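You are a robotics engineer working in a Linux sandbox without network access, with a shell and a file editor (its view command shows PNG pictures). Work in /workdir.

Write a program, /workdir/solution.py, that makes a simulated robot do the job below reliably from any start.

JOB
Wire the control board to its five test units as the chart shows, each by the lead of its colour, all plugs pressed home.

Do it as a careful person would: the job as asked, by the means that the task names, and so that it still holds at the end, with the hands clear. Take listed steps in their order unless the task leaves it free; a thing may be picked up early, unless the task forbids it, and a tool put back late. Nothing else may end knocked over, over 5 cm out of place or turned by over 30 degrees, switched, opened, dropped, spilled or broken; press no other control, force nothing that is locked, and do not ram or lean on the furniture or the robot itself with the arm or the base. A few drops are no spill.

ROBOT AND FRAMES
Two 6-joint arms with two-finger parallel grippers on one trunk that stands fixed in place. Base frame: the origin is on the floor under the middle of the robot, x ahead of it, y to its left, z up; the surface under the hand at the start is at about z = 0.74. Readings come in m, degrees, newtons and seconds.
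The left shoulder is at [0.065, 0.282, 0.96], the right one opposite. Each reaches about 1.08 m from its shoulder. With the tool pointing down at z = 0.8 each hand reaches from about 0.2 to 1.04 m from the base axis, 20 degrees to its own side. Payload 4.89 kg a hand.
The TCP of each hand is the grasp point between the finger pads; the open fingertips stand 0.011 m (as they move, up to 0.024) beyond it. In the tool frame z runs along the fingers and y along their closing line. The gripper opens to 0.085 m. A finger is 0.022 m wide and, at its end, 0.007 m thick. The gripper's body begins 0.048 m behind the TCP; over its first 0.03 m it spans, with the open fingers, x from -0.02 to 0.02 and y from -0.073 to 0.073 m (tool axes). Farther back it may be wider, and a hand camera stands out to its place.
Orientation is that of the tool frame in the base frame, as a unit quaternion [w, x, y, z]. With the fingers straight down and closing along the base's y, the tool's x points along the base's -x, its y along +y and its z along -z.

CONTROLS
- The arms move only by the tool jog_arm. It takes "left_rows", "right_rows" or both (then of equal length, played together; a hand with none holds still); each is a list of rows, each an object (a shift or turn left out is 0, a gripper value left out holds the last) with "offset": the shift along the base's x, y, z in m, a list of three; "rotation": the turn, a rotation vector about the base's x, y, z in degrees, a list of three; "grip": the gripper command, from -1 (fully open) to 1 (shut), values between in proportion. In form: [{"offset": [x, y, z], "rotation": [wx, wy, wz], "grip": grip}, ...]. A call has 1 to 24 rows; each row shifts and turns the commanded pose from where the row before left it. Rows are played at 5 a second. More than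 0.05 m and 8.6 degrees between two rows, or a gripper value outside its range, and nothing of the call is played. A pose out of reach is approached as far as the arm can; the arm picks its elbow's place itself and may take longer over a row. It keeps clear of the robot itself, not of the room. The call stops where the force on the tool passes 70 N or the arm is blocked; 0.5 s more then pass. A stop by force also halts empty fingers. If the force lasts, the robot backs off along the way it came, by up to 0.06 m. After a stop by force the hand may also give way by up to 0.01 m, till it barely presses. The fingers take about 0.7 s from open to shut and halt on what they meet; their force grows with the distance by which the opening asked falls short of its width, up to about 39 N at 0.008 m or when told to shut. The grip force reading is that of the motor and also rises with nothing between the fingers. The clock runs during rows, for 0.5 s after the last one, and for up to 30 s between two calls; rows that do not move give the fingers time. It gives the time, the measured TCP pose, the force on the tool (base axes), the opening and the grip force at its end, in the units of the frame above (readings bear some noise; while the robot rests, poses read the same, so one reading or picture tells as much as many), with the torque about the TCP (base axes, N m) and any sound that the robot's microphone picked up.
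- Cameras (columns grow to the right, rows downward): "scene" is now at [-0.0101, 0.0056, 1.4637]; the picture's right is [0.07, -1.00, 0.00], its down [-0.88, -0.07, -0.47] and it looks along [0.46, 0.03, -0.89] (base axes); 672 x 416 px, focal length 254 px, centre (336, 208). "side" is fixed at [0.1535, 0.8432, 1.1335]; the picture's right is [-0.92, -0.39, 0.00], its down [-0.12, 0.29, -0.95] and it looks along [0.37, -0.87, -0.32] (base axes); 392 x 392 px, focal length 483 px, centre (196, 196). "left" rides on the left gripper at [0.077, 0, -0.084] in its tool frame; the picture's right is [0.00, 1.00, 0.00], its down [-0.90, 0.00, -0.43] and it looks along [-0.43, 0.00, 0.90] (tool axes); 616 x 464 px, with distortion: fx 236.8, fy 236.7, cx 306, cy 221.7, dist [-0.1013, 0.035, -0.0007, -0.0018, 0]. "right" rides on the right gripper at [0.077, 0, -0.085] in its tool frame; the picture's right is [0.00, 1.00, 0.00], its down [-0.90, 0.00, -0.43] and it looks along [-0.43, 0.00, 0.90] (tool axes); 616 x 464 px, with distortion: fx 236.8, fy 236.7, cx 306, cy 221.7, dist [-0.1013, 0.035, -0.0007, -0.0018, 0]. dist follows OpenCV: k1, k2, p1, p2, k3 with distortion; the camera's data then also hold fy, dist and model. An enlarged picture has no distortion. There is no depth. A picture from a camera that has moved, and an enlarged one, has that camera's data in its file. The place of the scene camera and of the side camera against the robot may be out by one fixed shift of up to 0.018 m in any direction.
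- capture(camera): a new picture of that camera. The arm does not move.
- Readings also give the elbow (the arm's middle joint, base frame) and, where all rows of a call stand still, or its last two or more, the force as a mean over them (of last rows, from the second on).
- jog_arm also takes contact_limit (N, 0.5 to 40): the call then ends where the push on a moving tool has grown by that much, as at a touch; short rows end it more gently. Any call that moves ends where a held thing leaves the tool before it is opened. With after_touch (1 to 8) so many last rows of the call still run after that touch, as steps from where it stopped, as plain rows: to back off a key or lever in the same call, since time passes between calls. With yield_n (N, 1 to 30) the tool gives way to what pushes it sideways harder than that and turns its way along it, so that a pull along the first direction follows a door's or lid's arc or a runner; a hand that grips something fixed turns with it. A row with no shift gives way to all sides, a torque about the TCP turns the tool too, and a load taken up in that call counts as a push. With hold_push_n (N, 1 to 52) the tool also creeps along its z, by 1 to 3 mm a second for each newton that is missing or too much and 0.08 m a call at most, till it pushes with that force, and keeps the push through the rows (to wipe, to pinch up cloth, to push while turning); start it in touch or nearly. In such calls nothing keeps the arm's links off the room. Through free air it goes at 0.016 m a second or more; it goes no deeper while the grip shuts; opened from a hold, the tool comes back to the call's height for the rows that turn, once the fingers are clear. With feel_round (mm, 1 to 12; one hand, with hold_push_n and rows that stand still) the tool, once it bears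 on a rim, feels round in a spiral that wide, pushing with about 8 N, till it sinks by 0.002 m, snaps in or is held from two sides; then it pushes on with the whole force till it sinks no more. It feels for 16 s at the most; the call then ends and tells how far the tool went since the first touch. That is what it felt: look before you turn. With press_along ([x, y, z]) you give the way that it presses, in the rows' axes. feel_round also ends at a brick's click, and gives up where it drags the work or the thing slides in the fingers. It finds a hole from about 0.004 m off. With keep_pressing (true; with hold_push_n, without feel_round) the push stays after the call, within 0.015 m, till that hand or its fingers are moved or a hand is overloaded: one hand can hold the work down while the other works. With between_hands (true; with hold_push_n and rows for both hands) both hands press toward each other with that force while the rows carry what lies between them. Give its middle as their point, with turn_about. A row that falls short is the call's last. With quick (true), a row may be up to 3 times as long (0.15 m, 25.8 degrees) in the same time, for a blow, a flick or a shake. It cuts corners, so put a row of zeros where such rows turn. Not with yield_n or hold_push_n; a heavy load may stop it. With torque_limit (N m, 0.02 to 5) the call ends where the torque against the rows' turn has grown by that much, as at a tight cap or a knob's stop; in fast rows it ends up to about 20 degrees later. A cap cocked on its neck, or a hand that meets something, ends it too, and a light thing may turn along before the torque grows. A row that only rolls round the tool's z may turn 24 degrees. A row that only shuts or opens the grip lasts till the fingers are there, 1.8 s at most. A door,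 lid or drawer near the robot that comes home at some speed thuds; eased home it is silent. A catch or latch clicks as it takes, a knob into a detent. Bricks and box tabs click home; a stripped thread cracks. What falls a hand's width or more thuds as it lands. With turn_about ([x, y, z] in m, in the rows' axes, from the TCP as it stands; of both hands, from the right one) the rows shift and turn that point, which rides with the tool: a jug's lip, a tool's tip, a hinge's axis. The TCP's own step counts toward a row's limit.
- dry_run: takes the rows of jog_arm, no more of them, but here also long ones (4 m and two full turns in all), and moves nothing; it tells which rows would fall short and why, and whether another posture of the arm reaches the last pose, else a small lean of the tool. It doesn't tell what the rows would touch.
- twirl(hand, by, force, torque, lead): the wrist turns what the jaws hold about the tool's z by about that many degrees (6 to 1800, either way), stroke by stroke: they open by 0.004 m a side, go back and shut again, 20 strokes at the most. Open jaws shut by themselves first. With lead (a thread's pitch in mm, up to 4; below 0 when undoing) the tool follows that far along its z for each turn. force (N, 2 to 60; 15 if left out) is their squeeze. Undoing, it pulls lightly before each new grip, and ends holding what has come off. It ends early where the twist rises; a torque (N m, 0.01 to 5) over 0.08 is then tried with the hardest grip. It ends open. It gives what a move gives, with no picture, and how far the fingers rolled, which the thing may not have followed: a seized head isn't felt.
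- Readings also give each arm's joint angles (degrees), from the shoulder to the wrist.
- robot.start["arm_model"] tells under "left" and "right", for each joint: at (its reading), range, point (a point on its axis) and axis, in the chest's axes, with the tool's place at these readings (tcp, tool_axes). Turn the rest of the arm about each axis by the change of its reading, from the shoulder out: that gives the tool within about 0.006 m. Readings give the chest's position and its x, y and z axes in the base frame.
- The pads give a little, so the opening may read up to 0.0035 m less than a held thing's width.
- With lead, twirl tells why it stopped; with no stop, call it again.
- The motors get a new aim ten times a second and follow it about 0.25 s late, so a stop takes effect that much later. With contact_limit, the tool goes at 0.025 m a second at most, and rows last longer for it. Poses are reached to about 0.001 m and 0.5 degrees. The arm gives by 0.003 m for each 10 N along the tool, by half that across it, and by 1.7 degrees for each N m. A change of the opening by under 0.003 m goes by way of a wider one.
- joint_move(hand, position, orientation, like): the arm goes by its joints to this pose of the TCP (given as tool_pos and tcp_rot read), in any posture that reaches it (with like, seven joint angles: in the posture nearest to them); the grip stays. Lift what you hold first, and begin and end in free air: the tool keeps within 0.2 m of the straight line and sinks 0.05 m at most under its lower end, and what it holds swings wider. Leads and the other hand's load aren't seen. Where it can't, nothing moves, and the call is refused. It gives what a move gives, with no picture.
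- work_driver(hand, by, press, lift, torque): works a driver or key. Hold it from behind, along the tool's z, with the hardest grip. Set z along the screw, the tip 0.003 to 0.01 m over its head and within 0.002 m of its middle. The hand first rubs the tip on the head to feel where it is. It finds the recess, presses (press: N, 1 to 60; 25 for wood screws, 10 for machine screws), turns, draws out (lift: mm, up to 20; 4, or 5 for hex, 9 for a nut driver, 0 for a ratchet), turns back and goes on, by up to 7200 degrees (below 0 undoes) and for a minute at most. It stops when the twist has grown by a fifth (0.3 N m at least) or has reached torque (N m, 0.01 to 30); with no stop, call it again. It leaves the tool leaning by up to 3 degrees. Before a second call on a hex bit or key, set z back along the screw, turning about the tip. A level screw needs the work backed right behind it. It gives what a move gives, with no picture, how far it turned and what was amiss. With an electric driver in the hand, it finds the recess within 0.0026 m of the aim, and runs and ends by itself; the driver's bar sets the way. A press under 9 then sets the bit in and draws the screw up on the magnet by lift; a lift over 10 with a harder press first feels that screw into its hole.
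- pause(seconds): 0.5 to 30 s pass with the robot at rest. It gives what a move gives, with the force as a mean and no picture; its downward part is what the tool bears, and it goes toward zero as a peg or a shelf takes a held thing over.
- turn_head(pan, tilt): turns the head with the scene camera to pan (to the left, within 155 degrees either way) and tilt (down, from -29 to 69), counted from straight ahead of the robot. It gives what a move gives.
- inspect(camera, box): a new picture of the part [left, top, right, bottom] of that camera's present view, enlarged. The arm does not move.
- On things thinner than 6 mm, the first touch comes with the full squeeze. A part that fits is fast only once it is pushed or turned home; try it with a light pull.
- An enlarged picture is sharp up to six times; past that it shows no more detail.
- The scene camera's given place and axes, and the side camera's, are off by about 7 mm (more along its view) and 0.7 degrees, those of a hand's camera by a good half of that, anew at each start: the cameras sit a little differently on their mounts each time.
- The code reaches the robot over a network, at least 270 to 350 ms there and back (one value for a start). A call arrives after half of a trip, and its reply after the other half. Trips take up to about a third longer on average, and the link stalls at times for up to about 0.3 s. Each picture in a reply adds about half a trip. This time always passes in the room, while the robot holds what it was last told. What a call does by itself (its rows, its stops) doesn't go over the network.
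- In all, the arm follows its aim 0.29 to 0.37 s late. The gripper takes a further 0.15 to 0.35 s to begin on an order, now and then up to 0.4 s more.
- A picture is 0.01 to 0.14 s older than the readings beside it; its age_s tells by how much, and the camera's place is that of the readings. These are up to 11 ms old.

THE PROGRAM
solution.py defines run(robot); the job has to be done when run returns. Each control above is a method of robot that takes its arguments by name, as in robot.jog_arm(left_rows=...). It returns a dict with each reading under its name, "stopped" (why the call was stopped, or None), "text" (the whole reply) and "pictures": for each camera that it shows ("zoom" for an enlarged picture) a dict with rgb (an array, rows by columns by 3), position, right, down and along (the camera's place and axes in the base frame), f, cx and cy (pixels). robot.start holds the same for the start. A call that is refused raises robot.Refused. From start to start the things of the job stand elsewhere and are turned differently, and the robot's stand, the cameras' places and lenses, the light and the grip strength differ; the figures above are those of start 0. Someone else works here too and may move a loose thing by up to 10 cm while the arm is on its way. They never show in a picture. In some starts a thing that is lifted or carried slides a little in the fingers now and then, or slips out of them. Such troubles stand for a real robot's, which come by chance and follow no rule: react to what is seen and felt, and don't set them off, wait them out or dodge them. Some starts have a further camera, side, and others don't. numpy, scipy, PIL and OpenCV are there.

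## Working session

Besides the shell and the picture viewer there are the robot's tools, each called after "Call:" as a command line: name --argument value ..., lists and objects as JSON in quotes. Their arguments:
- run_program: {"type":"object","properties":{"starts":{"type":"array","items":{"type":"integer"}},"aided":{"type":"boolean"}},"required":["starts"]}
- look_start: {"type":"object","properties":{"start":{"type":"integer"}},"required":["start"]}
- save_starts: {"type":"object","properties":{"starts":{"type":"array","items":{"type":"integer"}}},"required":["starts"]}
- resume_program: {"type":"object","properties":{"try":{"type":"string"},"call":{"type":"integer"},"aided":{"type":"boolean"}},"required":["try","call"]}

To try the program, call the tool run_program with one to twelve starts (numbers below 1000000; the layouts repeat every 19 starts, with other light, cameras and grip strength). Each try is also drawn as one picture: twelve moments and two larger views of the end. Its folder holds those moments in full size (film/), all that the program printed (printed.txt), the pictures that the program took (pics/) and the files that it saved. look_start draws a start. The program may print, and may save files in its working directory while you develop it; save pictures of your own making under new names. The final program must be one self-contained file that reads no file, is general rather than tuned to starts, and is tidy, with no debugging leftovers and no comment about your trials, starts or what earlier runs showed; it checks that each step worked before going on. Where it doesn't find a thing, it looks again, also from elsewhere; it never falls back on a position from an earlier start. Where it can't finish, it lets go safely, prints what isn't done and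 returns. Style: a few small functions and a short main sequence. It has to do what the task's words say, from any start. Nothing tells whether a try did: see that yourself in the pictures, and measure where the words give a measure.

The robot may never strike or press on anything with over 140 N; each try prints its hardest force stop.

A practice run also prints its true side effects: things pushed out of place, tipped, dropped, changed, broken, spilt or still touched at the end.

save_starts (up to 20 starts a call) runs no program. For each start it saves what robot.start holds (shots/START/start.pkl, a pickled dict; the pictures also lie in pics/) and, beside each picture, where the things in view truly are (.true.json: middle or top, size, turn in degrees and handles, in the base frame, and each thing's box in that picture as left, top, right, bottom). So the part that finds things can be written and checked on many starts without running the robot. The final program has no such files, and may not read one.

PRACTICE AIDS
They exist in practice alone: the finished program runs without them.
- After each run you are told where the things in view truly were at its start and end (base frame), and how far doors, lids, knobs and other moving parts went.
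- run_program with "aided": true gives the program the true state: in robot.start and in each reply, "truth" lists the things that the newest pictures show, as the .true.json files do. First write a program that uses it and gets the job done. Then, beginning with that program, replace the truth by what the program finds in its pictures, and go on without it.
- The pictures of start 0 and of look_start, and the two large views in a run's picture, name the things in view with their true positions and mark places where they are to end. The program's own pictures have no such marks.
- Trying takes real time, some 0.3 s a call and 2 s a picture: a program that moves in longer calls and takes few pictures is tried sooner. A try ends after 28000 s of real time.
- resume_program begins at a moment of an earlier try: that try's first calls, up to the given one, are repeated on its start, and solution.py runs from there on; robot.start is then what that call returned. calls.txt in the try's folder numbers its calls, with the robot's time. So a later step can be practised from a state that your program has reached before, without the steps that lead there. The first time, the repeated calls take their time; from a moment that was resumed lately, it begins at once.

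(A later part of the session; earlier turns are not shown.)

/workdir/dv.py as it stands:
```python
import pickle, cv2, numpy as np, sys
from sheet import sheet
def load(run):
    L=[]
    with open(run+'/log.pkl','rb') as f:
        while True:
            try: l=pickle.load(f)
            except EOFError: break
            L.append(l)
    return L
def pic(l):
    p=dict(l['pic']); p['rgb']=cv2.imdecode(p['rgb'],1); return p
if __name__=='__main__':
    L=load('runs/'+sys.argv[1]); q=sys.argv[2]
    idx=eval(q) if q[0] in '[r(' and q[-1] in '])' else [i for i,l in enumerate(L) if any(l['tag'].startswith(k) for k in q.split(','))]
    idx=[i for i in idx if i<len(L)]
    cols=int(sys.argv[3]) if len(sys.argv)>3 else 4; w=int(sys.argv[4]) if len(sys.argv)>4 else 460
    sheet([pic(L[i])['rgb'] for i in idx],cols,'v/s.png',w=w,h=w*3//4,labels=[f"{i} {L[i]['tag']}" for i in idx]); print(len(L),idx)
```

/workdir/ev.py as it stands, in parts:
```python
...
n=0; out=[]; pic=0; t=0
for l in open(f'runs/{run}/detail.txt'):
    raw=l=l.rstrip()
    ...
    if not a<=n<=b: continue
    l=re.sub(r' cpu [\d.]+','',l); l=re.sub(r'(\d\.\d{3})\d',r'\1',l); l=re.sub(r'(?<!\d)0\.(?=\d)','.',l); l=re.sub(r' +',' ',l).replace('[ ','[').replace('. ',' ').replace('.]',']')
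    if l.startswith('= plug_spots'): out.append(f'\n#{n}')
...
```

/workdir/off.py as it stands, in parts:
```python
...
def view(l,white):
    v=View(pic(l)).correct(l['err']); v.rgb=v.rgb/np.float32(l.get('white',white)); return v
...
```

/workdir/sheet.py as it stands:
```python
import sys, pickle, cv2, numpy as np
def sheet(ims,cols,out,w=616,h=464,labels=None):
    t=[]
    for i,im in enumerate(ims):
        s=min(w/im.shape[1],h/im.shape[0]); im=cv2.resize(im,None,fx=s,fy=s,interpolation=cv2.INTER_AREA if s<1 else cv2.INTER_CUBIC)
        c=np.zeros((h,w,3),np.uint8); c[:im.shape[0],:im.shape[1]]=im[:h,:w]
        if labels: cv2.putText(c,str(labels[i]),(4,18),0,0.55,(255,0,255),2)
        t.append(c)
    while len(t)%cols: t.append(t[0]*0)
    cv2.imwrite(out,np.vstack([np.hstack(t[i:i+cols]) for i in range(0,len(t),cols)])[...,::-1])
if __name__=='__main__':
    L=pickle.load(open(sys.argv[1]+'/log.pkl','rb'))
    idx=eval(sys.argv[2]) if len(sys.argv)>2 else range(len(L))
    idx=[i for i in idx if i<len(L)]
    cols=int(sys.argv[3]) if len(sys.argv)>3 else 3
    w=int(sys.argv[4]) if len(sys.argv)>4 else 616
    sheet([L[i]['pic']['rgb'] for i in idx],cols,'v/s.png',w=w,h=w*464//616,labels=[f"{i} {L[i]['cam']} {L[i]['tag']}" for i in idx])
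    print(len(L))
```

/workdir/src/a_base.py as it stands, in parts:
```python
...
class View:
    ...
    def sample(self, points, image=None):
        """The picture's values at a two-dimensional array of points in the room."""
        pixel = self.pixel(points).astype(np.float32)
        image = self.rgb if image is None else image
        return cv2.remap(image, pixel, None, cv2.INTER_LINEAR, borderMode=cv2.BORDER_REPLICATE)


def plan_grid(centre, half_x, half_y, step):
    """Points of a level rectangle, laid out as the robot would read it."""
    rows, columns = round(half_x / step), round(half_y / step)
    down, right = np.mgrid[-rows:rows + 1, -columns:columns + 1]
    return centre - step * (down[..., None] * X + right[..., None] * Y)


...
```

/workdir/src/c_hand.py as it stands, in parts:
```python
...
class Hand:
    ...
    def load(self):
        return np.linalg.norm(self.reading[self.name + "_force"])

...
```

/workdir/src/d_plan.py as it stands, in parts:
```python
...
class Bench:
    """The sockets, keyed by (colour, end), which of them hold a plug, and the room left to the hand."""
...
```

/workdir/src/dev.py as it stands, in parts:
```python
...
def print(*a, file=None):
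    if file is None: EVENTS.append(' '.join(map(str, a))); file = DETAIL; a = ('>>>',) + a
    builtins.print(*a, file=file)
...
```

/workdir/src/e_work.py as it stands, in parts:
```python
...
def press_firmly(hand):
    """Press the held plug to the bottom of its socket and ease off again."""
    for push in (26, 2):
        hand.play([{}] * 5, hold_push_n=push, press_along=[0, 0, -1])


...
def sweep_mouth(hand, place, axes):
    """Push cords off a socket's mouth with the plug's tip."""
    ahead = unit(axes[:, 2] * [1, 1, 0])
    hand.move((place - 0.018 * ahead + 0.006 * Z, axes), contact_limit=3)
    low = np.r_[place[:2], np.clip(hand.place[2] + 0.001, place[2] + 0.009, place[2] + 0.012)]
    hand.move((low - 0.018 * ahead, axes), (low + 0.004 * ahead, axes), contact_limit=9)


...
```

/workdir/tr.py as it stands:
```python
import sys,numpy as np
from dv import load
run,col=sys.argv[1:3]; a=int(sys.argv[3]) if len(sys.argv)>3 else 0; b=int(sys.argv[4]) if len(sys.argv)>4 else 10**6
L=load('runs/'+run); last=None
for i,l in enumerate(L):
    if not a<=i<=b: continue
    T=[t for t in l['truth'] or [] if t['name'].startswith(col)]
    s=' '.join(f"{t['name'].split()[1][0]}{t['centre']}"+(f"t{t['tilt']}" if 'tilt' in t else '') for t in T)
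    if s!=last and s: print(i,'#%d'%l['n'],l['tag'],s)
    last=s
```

```bash
cd /workdir; cat > d.sh <<'E'
#!/bin/bash
# d.sh RUN from to : condensed detail between call numbers
python3 - "$@" <<'P'
import sys,re
run,a,b=sys.argv[1],int(sys.argv[2]),int(sys.argv[3]); n=0
for l in open(f'runs/{run}/detail.txt'):
    m=re.match(r'  #(\d+) ',l)
    if m: n=int(m[1])
    if not a<=n<=b or re.match(r'= \w+ None',l): continue
    l=l.rstrip().replace('contact_limit','cl').replace(", 'press_along': [0, 0, -1]",'').replace('hold_push_n','push').replace("'",'')
    l=re.sub(r' t=[\d.]+| cpu [\d.]+|stops so far.*? N|; the commanded pose is now the measured one','',l)
    l=re.sub(r'(stopped in row.*?)stopped in row.*?(heard|$)',r'\1\2',l); l=re.sub(r'(?<!\d)0\.(?=\d)','.',l); l=re.sub(r' +',' ',l).replace('. ',' ').replace('.]',']')
    print(l[:int(sys.argv[4]) if len(sys.argv)>4 else 230])
P
E
chmod +x d.sh; ./d.sh 020_start25 88 104; ./d.sh 020_start25 381 399; ./d.sh 020_start28 95 103;  ./d.sh 020_start28 535 545
```

```text
 #89 L 2 [.341, -.2442, .9597] [ 0 -10 -0] F [.2, .3, .0] gap .0288
 #90 L 14 [.3108, -.1592, .8081] [ 39 -52 -13] F [-.8, 1.5, .4] gap .0288
 #91 pic 30 pick_up red
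= fit_again red[ .3024 -.1783 .7458][-132 0 0] q1.17 ERR [-.6 -1.3 -1.2] dtilt 3
 #92 L 2 {cl: 7} [.3123, -.1633, .7788] [ 38 -52 -13] F [.2, .6, .0] gap .0288
 #93 L 2 {cl: 7} [.3127, -.1642, .7667] [ 37 -53 -14] F [-.5, .1, .1] gap .0288
 #94 L 2 {cl: 7} [.3127, -.1642, .7669] [ 38 -52 -13] F [.2, -.5, .0] gap .0288
 #95 L 2 {cl: 7} [.3112, -.164, .7657] [ 37 -52 -13] F [-.2, -.1, -.7] gap .0288
 #96 L 2 [.3112, -.1641, .7667] [ 37 -52 -13] F [-.4, -1.0, 2.7] gap .0159
 #97 L 4 [.3104, -.1643, .8592] [ 37 -52 -13] F [-.1, .2, .2] gap .0159
= pick_up red[-.0061 0 .0253][ -0 -53 0] q1.17 
 #98 dry left hand would fall short: row 5 (row 5: the arm would meet the robots body; short by .016 m and .0 degrees; another posture of the arm reaches the last pose)
>>> red lead: the plug cannot be seated as it is held
lay_down left red[-.0061 0 .0253][ -0 -53 0] q1.17
 #99 L 2 [.3104, -.1654, .8845] [ 37 -52 -13] F [-.1, -.7, -.7] gap .0159
 #100 L 6 [.2693, -.0688, .8122] [ 30 -50 0] F [.2, -.8, .2] gap .0159
 #101 L 3 {cl: 5} [.2675, -.0693, .7683] [ 30 -50 0] F [-1.9, 1.3, 4.9] gap .0159
 #102 L 2 [.2675, -.0691, .769] [ 30 -50 0] F [-.7, -.3, .0] gap .0397
plug_spots left red (0, 0)
 #103 L 6 [.2694, -.0711, .9591] [ 30 -50 0] F [.6, .4, .9] gap .0397
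 #104 L 7 [.4106, -.0021, 1.0203] [ 0 -15 -0] F [-.4, -.2, -.1] gap .0397
 #382 R 2 [.3176, -.2547, .9621] [ -0 -10 -0] F [.4, .0, -.3] gap .0237
 #383 R 13 [.2906, -.1752, .8034] [ 45 -47 1] F [1.1, -.1, .4] gap .0237
 #384 pic 84 pick_up blue
= fit_again blue[ .2791 -.1863 .7458][-136 0 0] q1.20 ERR [ .1 -.3 -.2] dtilt 0
 #385 R 2 {cl: 7} [.2902, -.1741, .7781] [ 45 -47 1] F [-.4, .9, .0] gap .0237
 #386 R 2 {cl: 7} [.2913, -.1742, .7761] [ 43 -47 -1] F [.0, -1.5, -.4] gap .0237
 #387 R 2 {cl: 7} [.2905, -.1751, .7649] [ 44 -47 -0] F [.9, -.1, .7] gap .0237
 #388 R 2 [.2905, -.1752, .765] [ 44 -47 0] F [-1.2, .2, .1] gap .0127
 #389 R 4 [.2914, -.1753, .8596] [ 44 -47 0] F [-.5, .2, -.3] gap .0127
= pick_up blue[-.003 0 .0247][ -0 -47 0] q1.20 
 #391 R 8 [.3202, -.2116, .8838] [ 0 -15 0] F [.4, .0, -.1] gap .0127
measure_held right blue[-.003 0 .0247][ -0 -47 0] q1.20
 #392 pic 85 measure_held blue
= fit_held_plug blue[ .3171 -.212 .859 ][180 30 -0] q1.16 ERR [ .1 0 -1 ] dtilt 2
= fit_held_plug blue[ .3173 -.2119 .8586][180 32 90] q.65 ERR [ .3 .1 -1.4] dtilt -0
= measure_held blue[-.0034 0 .0248][ -0 -45 0] q1.16 
 #393 dry right hand would fall short: row 3, 4 (row 3: the arm would meet the robots body; short by .008 m and 5.0 degrees; another posture of the arm reaches the last pose)
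 #394 dry right hand would fall short: row 3, 4 (row 3: the arm would meet the robots body; short by .008 m and 5.0 degrees; another posture of the arm reaches the last pose)
>>> blue lead: the plug cannot be seated as it is held
lay_down right blue[-.003 0 .0247][ -0 -47 0] q1.20
 #395 R 9 [.2803, -.112, .8155] [ 29 -47 -1] F [-.7, -.3, .3] gap .0127
 #396 R 3 {cl: 5} [.2819, -.1123, .7674] [ 30 -47 -0] F [.1, -.2, -.7] gap .0127
 #397 R 2 [.2822, -.1122, .7683] [ 30 -47 0] F [-.2, -.3, -.3] gap .0398
plug_spots right blue (0, 0)
 #398 R 6 [.2804, -.1114, .9592] [ 30 -47 -0] F [.2, .0, .7] gap .0398
 #399 R 7 [.4117, -.0036, 1.0163] [ 0 -15 -0] F [1.2, .1, .1] gap .0398
 #95 L 4 [.2511, -.0272, .8588] [ -0 -48 8] F [.7, -.2, .2] gap .0162
= pick_up red[-.0027 0 .0232][ -0 -53 0] q1.05 
 #97 L 8 [.3188, .208, .8868] [ 0 -15 0] F [.4, -.8, -.2] gap .016
measure_held left red[-.0027 0 .0232][ -0 -53 0] q1.05
 #98 pic 31 measure_held red
= fit_held_plug red[.3201 .2082 .8661][-180 29 -0] q.87 ERR [-.9 .2 -.9] dtilt 1
= fit_held_plug red[.3207 .2103 .8659][-180 34 90] q.51 ERR [-.3 2.3 -1.1] dtilt -4
= measure_held red[-.0066 0 .0196][ -0 -44 0] q.87 
 #99 dry left hand would fall short: row 3, 4, 5, 6 (row 3: the arm would meet the robots body; short by .018 m and 11.0 degrees; another posture of the arm reaches the last pose)
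>>> red lead: the plug cannot be seated as it is held
lay_down left red[-.0027 0 .0232][ -0 -53 0] q1.05
 #100 L 10 [.2589, -.0661, .8111] [ 29 -50 -1] F [-.5, .1, .1] gap .016
 #101 L 3 {cl: 5} [.2562, -.0646, .7677] [ 30 -50 0] F [-.6, -.5, .4] gap .016
 #102 L 2 [.2563, -.0646, .7677] [ 30 -50 0] F [-.3, .0, -.4] gap .0401
plug_spots left red (0, 0)
 #103 L 6 [.2548, -.0646, .9617] [ 30 -50 0] F [.2, .1, -.2] gap .0401
 #535 R 4 [.3252, -.1043, .8598] [ 31 -39 -3] F [-.6, .2, -.3] gap .0132
= pick_up blue[-.0029 0 .0244][ -0 -47 0] q1.17 
 #537 R 7 [.3216, -.2142, .8839] [ 0 -15 0] F [-.5, .5, .4] gap .0132
measure_held right blue[-.0029 0 .0244][ -0 -47 0] q1.17
 #538 pic 111 measure_held blue
= fit_held_plug blue[ .3182 -.214 .8595][-180 31 -0] q1.14 ERR [.2 0 .5] dtilt 2
= fit_held_plug blue[ .3185 -.214 .8595][-180 35 90] q.58 ERR [.5 0 .5] dtilt -2
= measure_held blue[-.003 0 .0245][ -0 -46 0] q1.14 
 #540 R 10 [.4045, -.2387, .8639] [ 0 40 -0] F [-.2, .6, .0] gap .0129 right hand out of reach, approached as far as the arm can: row 8 (row 8: the arm would meet the robots body; short by .006 m and 4.0 degrees)
>>> blue lead: the hand did not get through
lay_down right blue[-.0029 0 .0244][ -0 -47 0] q1.17
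 #541 R 2 [.404, -.2376, .8846] [ 0 40 -0] F [.4, .1, -.5] gap .0129
 #542 R 15 [.2629, -.1082, .8165] [ 30 -47 -0] F [-.3, .9, .1] gap .0129
 #543 R 3 {cl: 5} [.2634, -.1077, .7662] [ 30 -47 -0] F [.1, .1, -.3] gap .0129
 #544 R 2 [.2633, -.1077, .7662] [ 30 -47 -0] F [-.4, -.4, -.1] gap .04
plug_spots right blue (0, 0)
 #545 R 6 [.2656, -.1095, .9582] [ 30 -47 -0] F [-.5, -.4, .0] gap .04
```

```bash
cd /workdir; f(){ echo "== $1"; ./d.sh $1 $2 $3 330 | grep "feel_round\|= measure_held\|fit_held.*q\(.[6-9]\|1\)\|cl: [39]" | sed 's/stopped in row 5 ([a-z]* hand): //' | cut -c1-300; }; f 020_start36 98 128; f 020_start32 415 448; f 020_start28 182 214; f 020_start27 364 392
```

```text
== 020_start36
= fit_held_plug red[.3197 .2109 .86 ][90 18 90] q.93 ERR [-.3 .9 -1 ] dtilt -0
= measure_held red[-.0056 0 .0208][ -0 -34 -90] q.93 
 #107 L 5 {push: 16, feel_round: 6} [.4506, .2713, .7976] [-91 60 -1] F [-1.0, .9, 1.6] gap .0131 it sank and bears again, or is held from two sides the left tool went since the first touch: [.0003, .0006, -.0039] 
= fit_held_plug red[.3203 .2075 .8616][ 90 18 -90] q.95 ERR [ .3 .5 -.4] dtilt 1
= measure_held red[-.0055 0 .021 ][ 0 -33 90] q.95 
 #113 L 2 {cl: 3} [.4493, .2935, .8033] [-90 57 -1] F [-.1, -.2, 1.9] gap .0131 stopped in row 2 (left hand): the force on the tool changed by as much as was asked; the commanded pose now lies on the rows line, as far along as the tool got 
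 #114 L 3 {cl: 9} [.4493, .2698, .804] [-90 57 -0] F [-.2, -.5, -.1] gap .0131
 #117 L 5 {push: 16, feel_round: 6} [.4496, .2707, .7981] [-89 59 -0] F [-.4, .8, 1.0] gap .0131 it sank and bears again, or is held from two sides the left tool went since the first touch: [-.0006, -.0035, -.0052] 
= fit_held_plug red[.3206 .2086 .8625][90 19 90] q.91 ERR [-.4 -.4 .5] dtilt -3
= measure_held red[-.0057 0 .0209][ -0 -34 -90] q.91 
 #123 L 2 {cl: 3} [.4508, .287, .804] [-90 57 -0] F [.9, .5, .3] gap .0131 stopped in row 2 (left hand): the force on the tool changed by as much as was asked; the commanded pose now lies on the rows line, as far along as the tool got 
 #124 L 3 {cl: 9} [.4499, .2648, .805] [-90 56 -1] F [.1, -.2, .1] gap .0131
 #127 L 5 {push: 16, feel_round: 6} [.4499, .2708, .7978] [-90 59 1] F [.6, -1.5, 1.7] gap .0131 it sank and bears again, or is held from two sides the left tool went since the first touch: [-.0002, .0025, -.0054] 
== 020_start32
= fit_held_plug yellow[ .323 -.1694 .857 ][-90 36 -90] q.81 ERR [-0 -.4 -0 ] dtilt 2
= measure_held yellow[-.0054 0 .0264][ 0 -51 -90] q.81 
 #424 R 5 {push: 16, feel_round: 6} [.4473, -.1402, .8081] [90 39 -4] F [1.3, -.3, 2.3] gap .013 it sank and bears again, or is held from two sides the right tool went since the first touch: [-.0028, .0008, -.0089] 
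= fit_held_plug yellow[ .3195 -.169 .8581][-90 35 -90] q.79 ERR [-.5 0 .1] dtilt 1
= measure_held yellow[-.0055 0 .0264][ -0 -50 -90] q.79 
 #430 R 2 {cl: 3} [.4505, -.1612, .8233] [90 40 -0] F [.7, .3, 1.6] gap .013 stopped in row 1 (right hand): the force on the tool changed by as much as was asked; the commanded pose now lies on the rows line, as far along as the tool got 
 #431 R 3 {cl: 9} [.4484, -.1419, .8169] [90 40 0] F [.8, -.6, 2.4] gap .013 
 #433 R 5 {push: 16, feel_round: 6} [.4492, -.1444, .8083] [87 40 0] F [.7, -.7, .7] gap .013 it sank and bears again, or is held from two sides the right tool went since the first touch: [-.0009, -.0003, -.0084] 
= fit_held_plug yellow[ .3195 -.1668 .8562][-90 36 -90] q.68 ERR [-.5 -.8 .2] dtilt 8
= measure_held yellow[-.0067 0 .0259][ -0 -51 -90] q.68 
 #439 R 2 {cl: 3} [.4506, -.1575, .8165] [90 39 0] F [-.2, -.5, 1.4] gap .013 stopped in row 2 (right hand): the force on the tool changed by as much as was asked; the commanded pose now lies on the rows line, as far along as the tool got 
 #440 R 3 {cl: 9} [.4494, -.1341, .816] [90 39 0] F [-.6, -.6, .8] gap .013 
 #442 R 5 {push: 16, feel_round: 6} [.4496, -.1452, .8049] [90 42 -1] F [.6, .1, .7] gap .013 it sank and bears again, or is held from two sides the right tool went since the first touch: [-.0008, -.0063, -.0073] 
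== 020_start28
= fit_held_plug brown[.3187 .1693 .858 ][180 27 0] q.64 ERR [-2.3 .3 1 ] dtilt 9
= measure_held brown[-.0054 0 .0266][ 0 -42 0] q.64 
 #191 L 5 {push: 16, feel_round: 6} [.4175, .1689, .8003] [ 1 55 1] F [.8, .3, 2.0] gap .0159 it sank and bears again, or is held from two sides left hand out of reach, approached as far as the arm can: row 5 (row 5: the arm would meet the robots body; short by .0 m and .0 degrees) the left tool wen
= fit_held_plug brown[.319 .17 .8587][-180 28 -0] q.83 ERR [-2 -0 .7] dtilt 10
= measure_held brown[-.0066 0 .0261][ 0 -42 0] q.83 
 #197 L 2 {cl: 3} [.405, .1706, .8088] [-0 48 -0] F [.3, .0, .1] gap .0159 stopped in row 2 (left hand): the force on the tool changed by as much as was asked; the commanded pose now lies on the rows line, as far along as the tool got 
 #198 L 3 {cl: 9} [.4275, .1697, .8094] [-0 47 -0] F [.1, .0, -.2] gap .0159
 #200 L 5 {push: 16, feel_round: 6} [.4182, .1695, .7999] [-1 54 1] F [.0, .0, 1.9] gap .0159 it sank and bears again, or is held from two sides left hand out of reach, approached as far as the arm can: row 5 (row 5: the arm would meet the robots body; short by .0 m and .0 degrees) the left tool wen
= fit_held_plug brown[.3212 .1699 .8593][180 28 0] q.90 ERR [-1.8 -.1 1.3] dtilt 9
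= measure_held brown[-.0068 0 .0264][ 0 -43 0] q.90 
 #206 L 2 {cl: 3} [.4105, .17, .809] [ 0 47 -0] F [.2, -.1, .9] gap .0159 stopped in row 2 (left hand): the force on the tool changed by as much as was asked; the commanded pose now lies on the rows line, as far along as the tool got 
 #207 L 3 {cl: 9} [.4324, .171, .8096] [ 0 47 -0] F [-.3, -.2, -.1] gap .0159
 #209 L 5 {push: 16, feel_round: 6} [.4287, .1736, .8076] [-3 47 -0] F [-3.7, -.4, 10.3] gap .0159 the left tool went since the first touch: [-.0007, .004, -.0009]
== 020_start27
= fit_held_plug blue[.3692 .0851 .8572][90 34 90] q.88 ERR [ .2 -.9 -3.8] dtilt 3
= measure_held blue[-.0057 0 .0268][ -0 -50 -90] q.88 
 #369 L 5 {push: 16, feel_round: 6} [.5033, .0771, .8296] [-90 42 1] F [-1.3, .1, 6.2] gap .0129 it sank and bears again, or is held from two sides the left tool went since the first touch: [.0, -.0014, -.007] 
= fit_held_plug blue[.3689 .0859 .8562][ 90 35 -90] q.89 ERR [-.1 -1.1 -2.8] dtilt 2
= measure_held blue[-.0055 0 .0265][ -0 -50 -90] q.89 
 #375 L 2 {cl: 3} [.4986, .0828, .8371] [-90 41 0] F [-.4, -3.1, 1.9] gap .0129 stopped in row 1 (left hand): the force on the tool changed by as much as was asked; the commanded pose now lies on the rows line, as far along as the tool got 
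 #376 L 3 {cl: 9} [.4977, .0833, .8372] [-90 41 1] F [-.1, -.7, 1.7] gap .0129 stopped in row 1 (left hand): the force on the tool changed by as much as was asked; the commanded pose now lies on the rows line, as far along as the tool got 
 #378 L 5 {push: 16, feel_round: 6} [.5011, .0835, .8379] [-91 40 -1] F [-7.0, 1.0, 9.0] gap .0129 the left tool went since the first touch: [.0028, .001, .001]
= fit_held_plug blue[.3696 .0858 .8568][ 90 36 -90] q.95 ERR [-.4 -1.2 -3.2] dtilt 3
= fit_held_plug blue[.3696 .0859 .8568][90 33 0] q.60 ERR [-.4 -1.1 -3.2] dtilt 6
= measure_held blue[-.0058 0 .0263][ -0 -51 -90] q.95 
 #384 L 2 {cl: 3} [.5007, .0749, .8365] [-91 40 1] F [-.1, -.2, 6.5] gap .0129 stopped in row 1 (left hand): the force on the tool changed by as much as was asked; the commanded pose now lies on the rows line, as far along as the tool got 
 #385 L 3 {cl: 9} [.5008, .0747, .8364] [-90 39 0] F [-.9, -.1, 7.9] gap .0129 stopped in row 1 (left hand): the force on the tool changed by as much as was asked; the commanded pose now lies on the rows line, as far along as the tool got 
 #388 L 5 {push: 16, feel_round: 6} [.4946, .0579, .8131] [-91 39 1] F [3.9, -4.7, 9.8] gap .0129 the left tool went since the first touch: [-.0051, .0024, -.0032]
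```

```bash
cd /workdir; cat > t31.py <<'E'
exec(open('off.py').read())
import glob
ims=[];labs=[]
for run in ['019_start0','019_start1','020_start21','020_start22','019_start4','020_start24','020_start25','019_start7','020_start27','020_start28','020_start29','020_start31','020_start32','020_start33','019_start15','019_start16','020_start36','019_start18']:
    L=load('runs/'+run); W=pickle.load(open(f'runs/{run}/wiring.pkl','rb'))[0]; B=Bench(W)
    i=next(i for i,l in enumerate(L) if l['tag'].startswith('plug_spots'))
    vs=[view(L[k],1) for k in (i,i+1)]
    g=plan_grid(np.array([B.row-0.15,B.middle+0.02,0.744]),0.13,0.42,0.0009)
    a,b=[v.sample(g) for v in vs]; m=(g[...,1]>B.middle)[...,None]
    ims.append(np.clip(np.where(m,b,a)*170,0,255).astype(np.uint8)); labs.append(run)
rows=[np.hstack(ims[k:k+2]) for k in range(0,18,2)]
for im,l in zip(ims,labs): pass
cv2.imwrite('v/s.png',np.vstack(rows[:5])[...,::-1]); cv2.imwrite('v/s2.png',np.vstack(rows[5:])[...,::-1])
E
python3 t31.py
```

```text
(no output)
```

View /workdir/v/s.png

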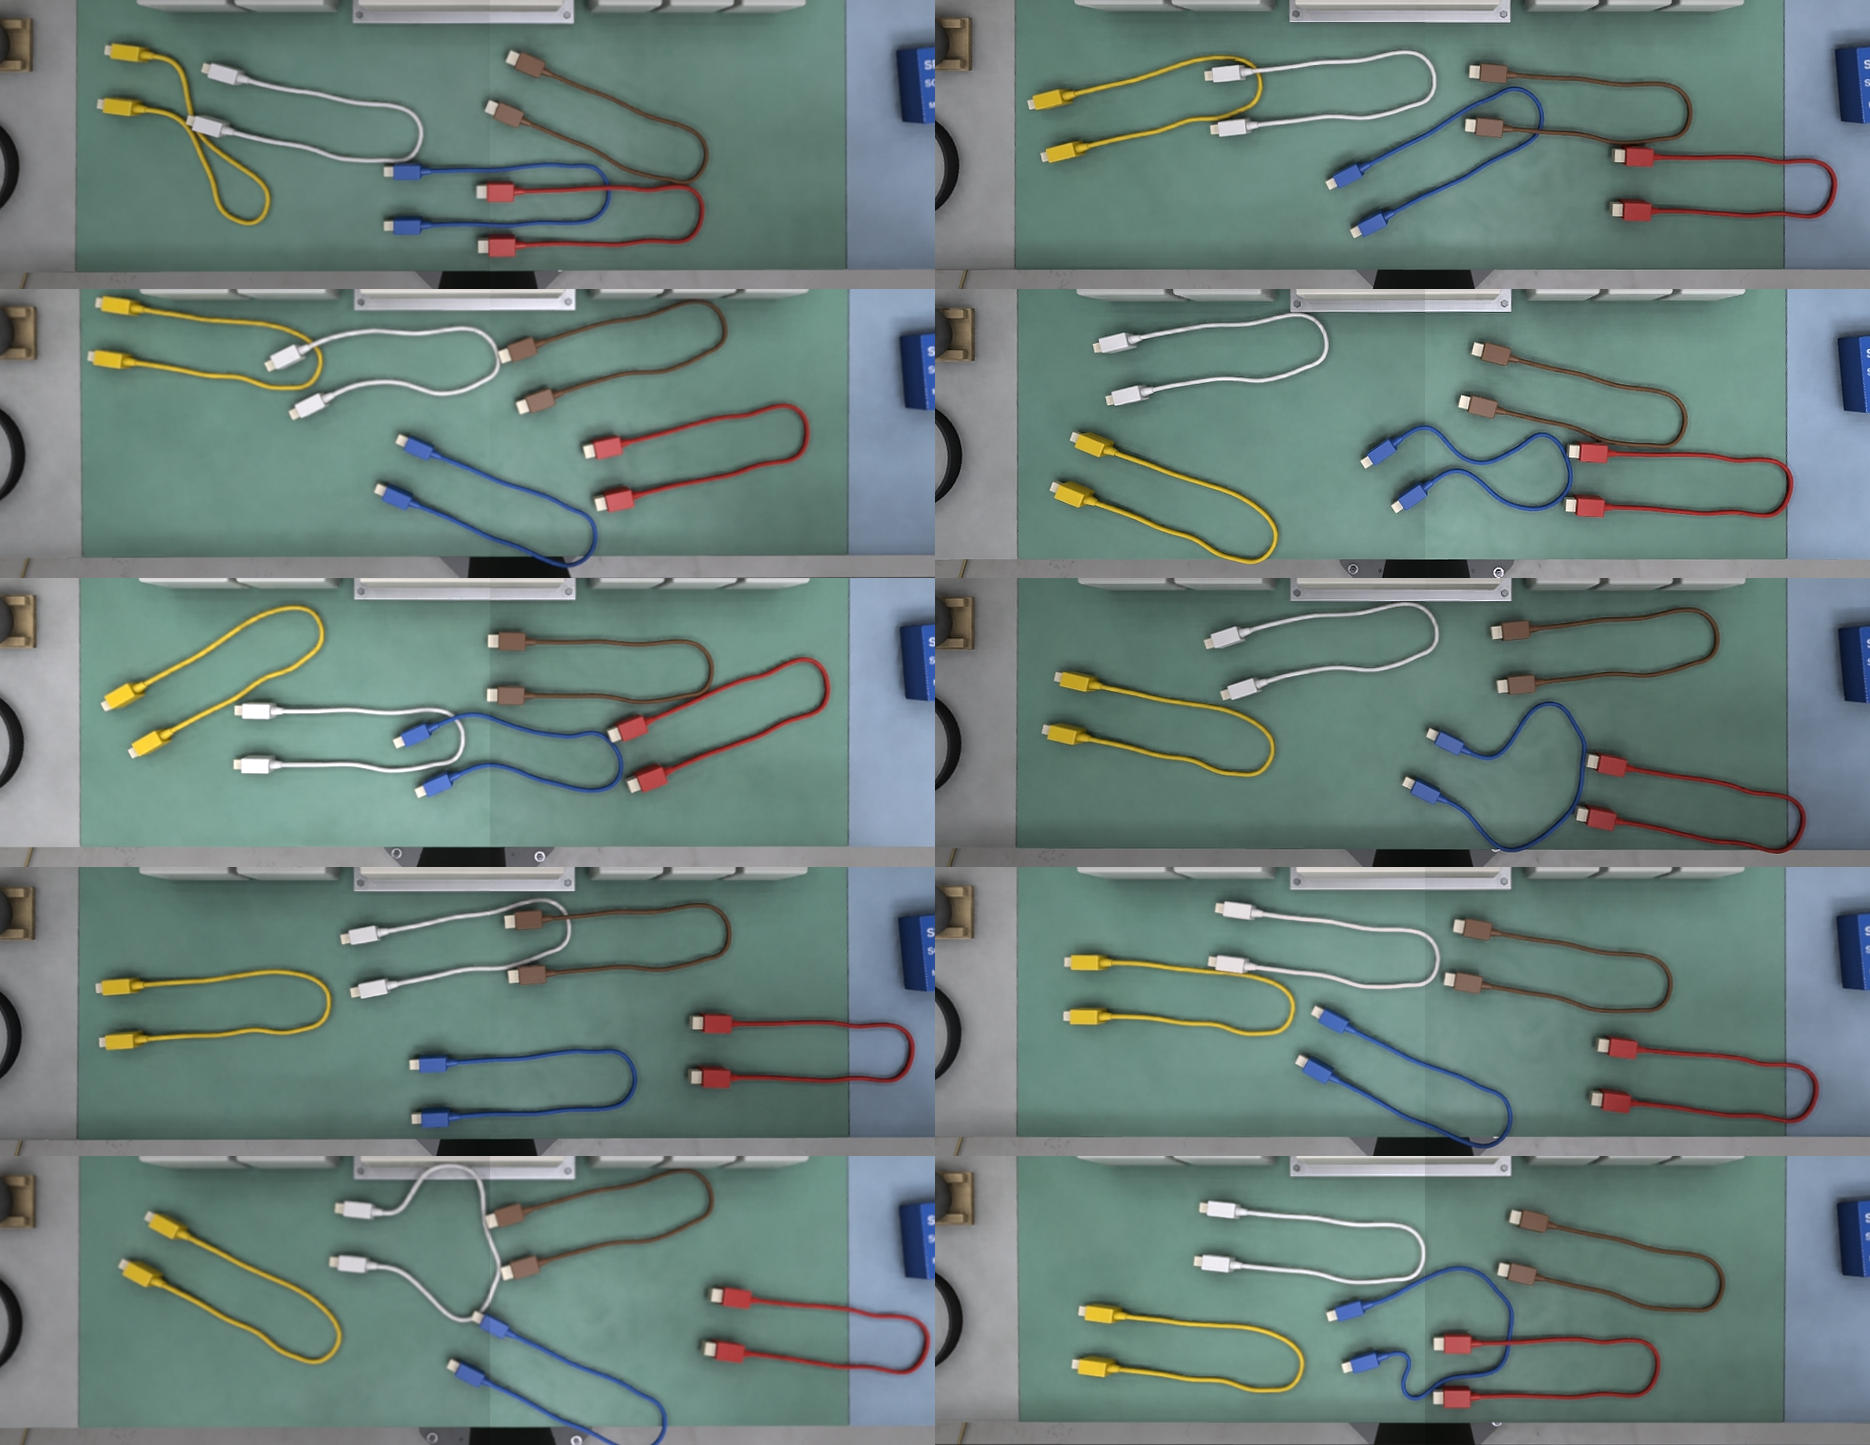

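View /workdir/v/s2.png

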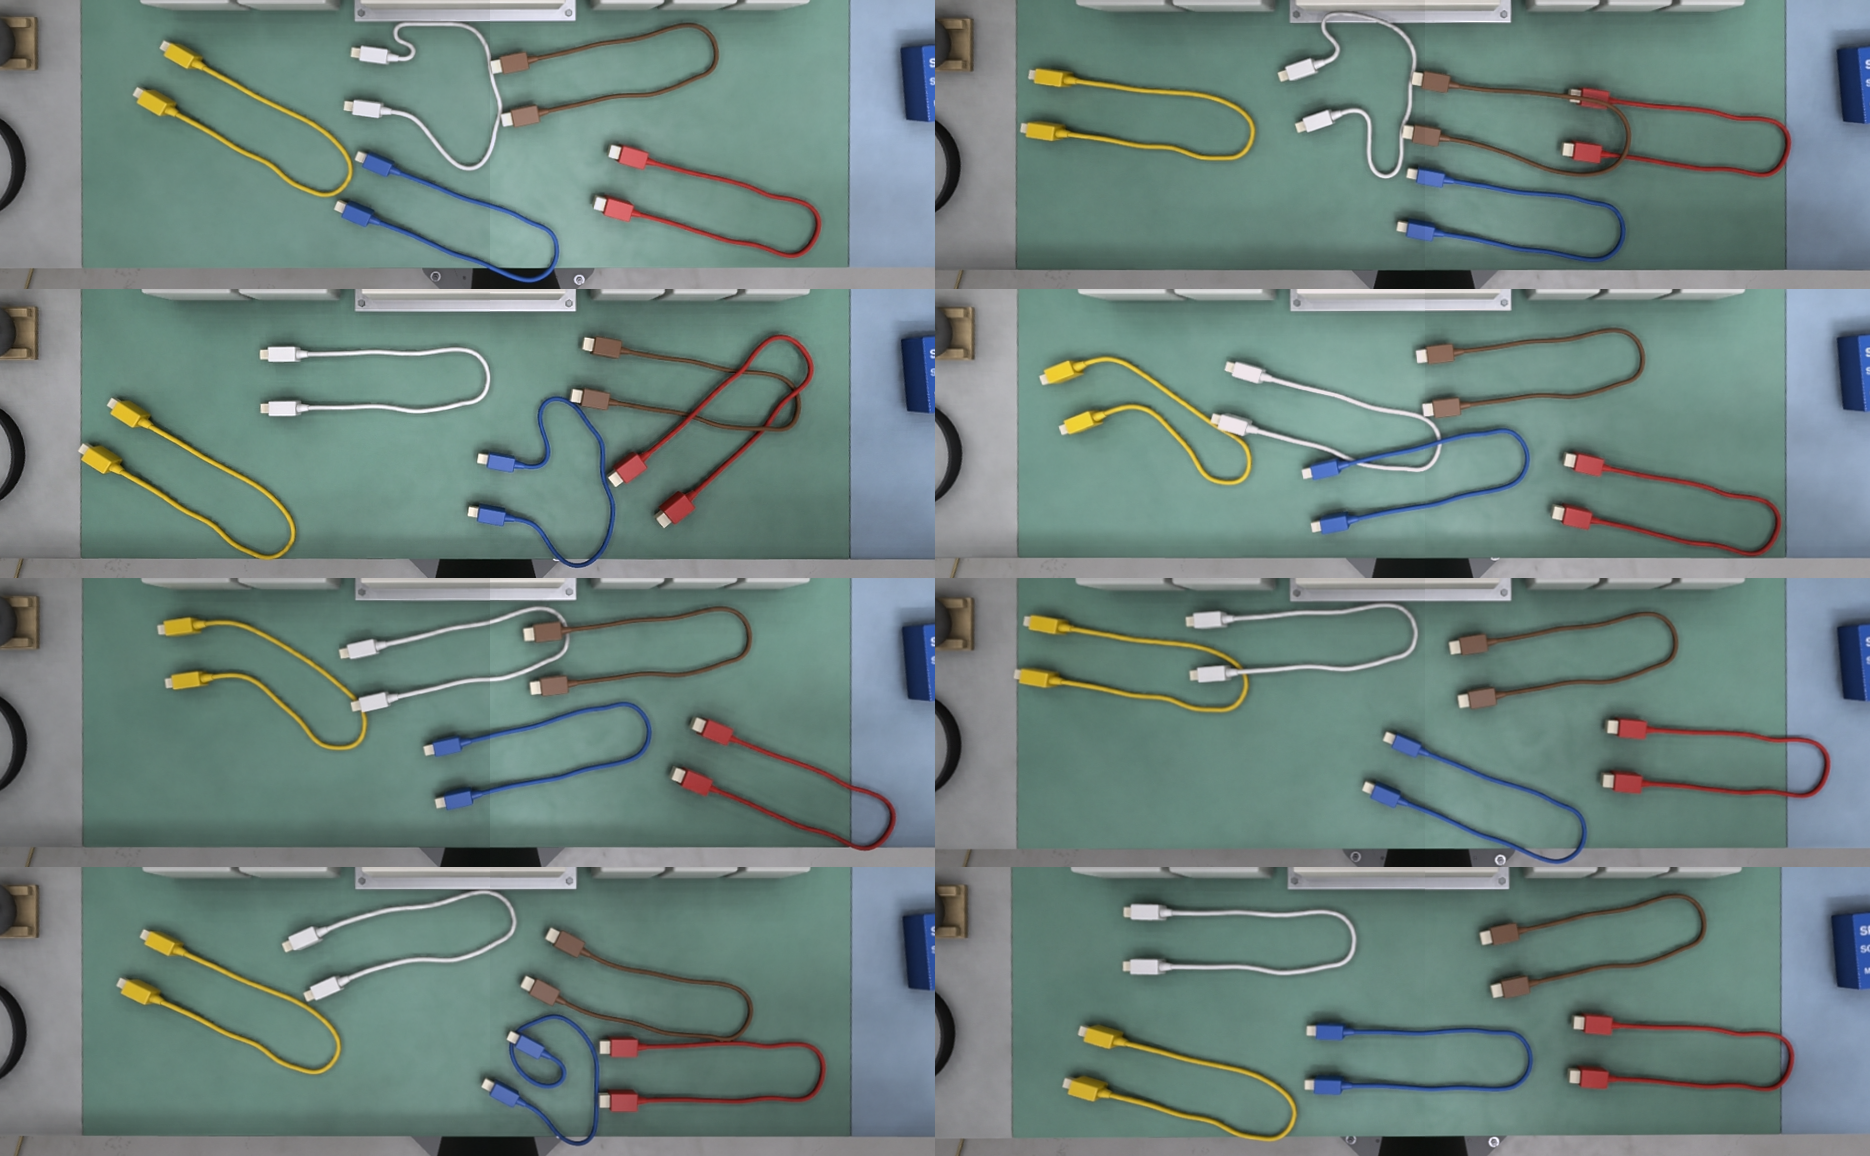

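```bash
cd /workdir; python3 tr.py 020_start31 brown 43 90 | cut -c1-170; python3 dv.py 020_start31 '[44,45,56,57,69,70,76,77,78,80]' 5 370; ls runs/020_start31/film; ./d.sh 020_start32 150 170 260
```

```text
43 #151 measure_held red l[0.357, 0.087, 0.768] p[0.337, -0.006, 0.747]t88 p[0.277, 0.031, 0.75]t94
44 #165 plug_spots brown l[0.39, 0.105, 0.771] p[0.343, 0.013, 0.751]t81 p[0.313, 0.046, 0.75]t84
49 #187 measure_held brown l[0.401, 0.103, 0.804] p[0.404, 0.04, 0.753]t68 p[0.315, 0.083, 0.86]t55
50 #194 measure_held brown l[0.398, 0.107, 0.802] p[0.403, 0.039, 0.751]t73 p[0.317, 0.085, 0.86]t55
51 #208 plug_spots brown l[0.431, 0.108, 0.788] p[0.402, 0.038, 0.75]t79 p[0.45, 0.084, 0.788]t1
55 #224 measure_held brown l[0.388, 0.114, 0.802] p[0.352, 0.061, 0.75]t80 p[0.314, 0.086, 0.859]t48
56 #237 plug_spots brown l[0.435, 0.117, 0.787] p[0.388, 0.056, 0.748]t83 p[0.45, 0.084, 0.788]t0
60 #253 measure_held brown l[0.386, 0.11, 0.799] p[0.352, 0.056, 0.749]t83 p[0.312, 0.083, 0.858]t53
61 #266 plug_spots brown l[0.437, 0.117, 0.788] p[0.384, 0.058, 0.748]t83 p[0.45, 0.084, 0.788]t1
66 #294 measure_held brown l[0.397, 0.107, 0.807] p[0.349, 0.064, 0.752]t84 p[0.303, 0.083, 0.853]t73
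67 #302 measure_held brown l[0.401, 0.106, 0.812] p[0.348, 0.063, 0.753]t78 p[0.305, 0.085, 0.854]t72
68 #311 measure_held brown l[0.402, 0.105, 0.814] p[0.348, 0.063, 0.753]t78 p[0.306, 0.082, 0.855]t69
69 #324 plug_spots brown l[0.354, 0.003, 0.788] p[0.347, 0.042, 0.747]t92 p[0.261, -0.04, 0.758]t50
75 #338 pick_up brown l[0.354, 0.004, 0.788] p[0.348, 0.042, 0.747]t93 p[0.261, -0.04, 0.758]t50
76 #349 plug_spots brown l[0.355, 0.001, 0.78] p[0.348, 0.042, 0.747]t93 p[0.255, -0.031, 0.75]t90
81 [44, 45, 56, 57, 69, 70, 76, 77, 78, 80]
00_0s.png
01_21s.png
02_62s.png
03_88s.png
04_130s.png
05_165s.png
06_236s.png
07_296s.png
08_412s.png
09_510s.png
10_667s.png
11_741s.png
 #150 dry left hand would fall short: row 7 (row 7: the arm would meet the other arm; short by .007 m and .0 degrees; no clear posture reaches the last pose from here; it does with the tool turned by [7.0, 8.
 #151 dry left hand would fall short: row 5, 6, 7 (row 5: the arm would meet the other arm; short by .104 m and .0 degrees; no clear posture reaches the last pose from here; it does with the tool turned by [5
 #152 dry left hand would fall short: row 7, 8 (row 7: the arm would meet the other arm; short by .036 m and .0 degrees; no clear posture reaches the last pose from here; it does with the tool turned by [7.0,
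 #153 dry left hand would fall short: row 5, 6, 7 (row 5: the arm would meet the other arm; short by .134 m and 3.0 degrees; no clear posture reaches the last pose from here; it does with the tool turned by [4
 #154 dry left hand would fall short: row 6, 7, 8 (row 6: the arm would meet the other arm; short by .089 m and .0 degrees; no clear posture reaches the last pose from here; it does with the tool turned by [7
= grip_to_seat Grip(0,0,49,.0052) 
pick_up left brown[ .3417 -.0786 .7456][47 0 0] q1.30 Grip(0,0,49,.0052)
 #157 L 2 [.3788, -.1513, .9612] [ -0 -10 -0] F [-.7, -.5, .0] gap .027
 #158 L 23 [.3283, -.0922, .8029] [-133 -41 0] F [-.4, .7, -.1] gap .027
 #159 pic 42 pick_up brown
= fit_again brown[ .3421 -.0784 .7456][48 0 0] q1.29 ERR [ .1 .6 -.4] dtilt 0
 #160 L 2 {cl: 7} [.3325, -.091, .7772] [-132 -41 0] F [.3, .1, .0] gap .027
 #161 L 2 {cl: 7} [.3314, -.0893, .7782] [-132 -41 -0] F [.0, .4, .1] gap .027
 #162 L 2 {cl: 7} [.3327, -.0893, .7771] [-132 -41 -1] F [.4, .1, .3] gap .027
 #163 L 2 {cl: 7} [.3308, -.0893, .7656] [-132 -41 1] F [-.2, .2, 1.0] gap .027
 #164 L 2 {cl: 7} [.3319, -.0912, .7656] [-132 -41 0] F [-.1, .5, -.6] gap .027
 #165 L 2 {cl: 7} [.3316, -.0902, .7655] [-133 -41 -0] F [.2, .4, .0] gap .027
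 #166 L 2 [.334, -.0939, .7731] [-132 -41 0] F [-.5, .5, -.3] gap .006 stopped in row 1 (left hand): the force on the tool passed its limit at 70 N (the readings are from after the stop) 
 #167 L 4 [.3331, -.0931, .8606] [-132 -42 0] F [-1.0, -.3, .1] gap .0178 
= pick_up brown[-.0011 0 .0253][ -0 -41 0] q1.29 
draw_clear left brown 0
 #168 L 24 [.2477, .003, .925] [ 0 -15 0] F [-.3, .6, .3] gap .0178 
 #169 L 2 [.2492, .0024, .8886] [ 0 -15 0] F [.2, -.5, -.1] gap .0178 
```

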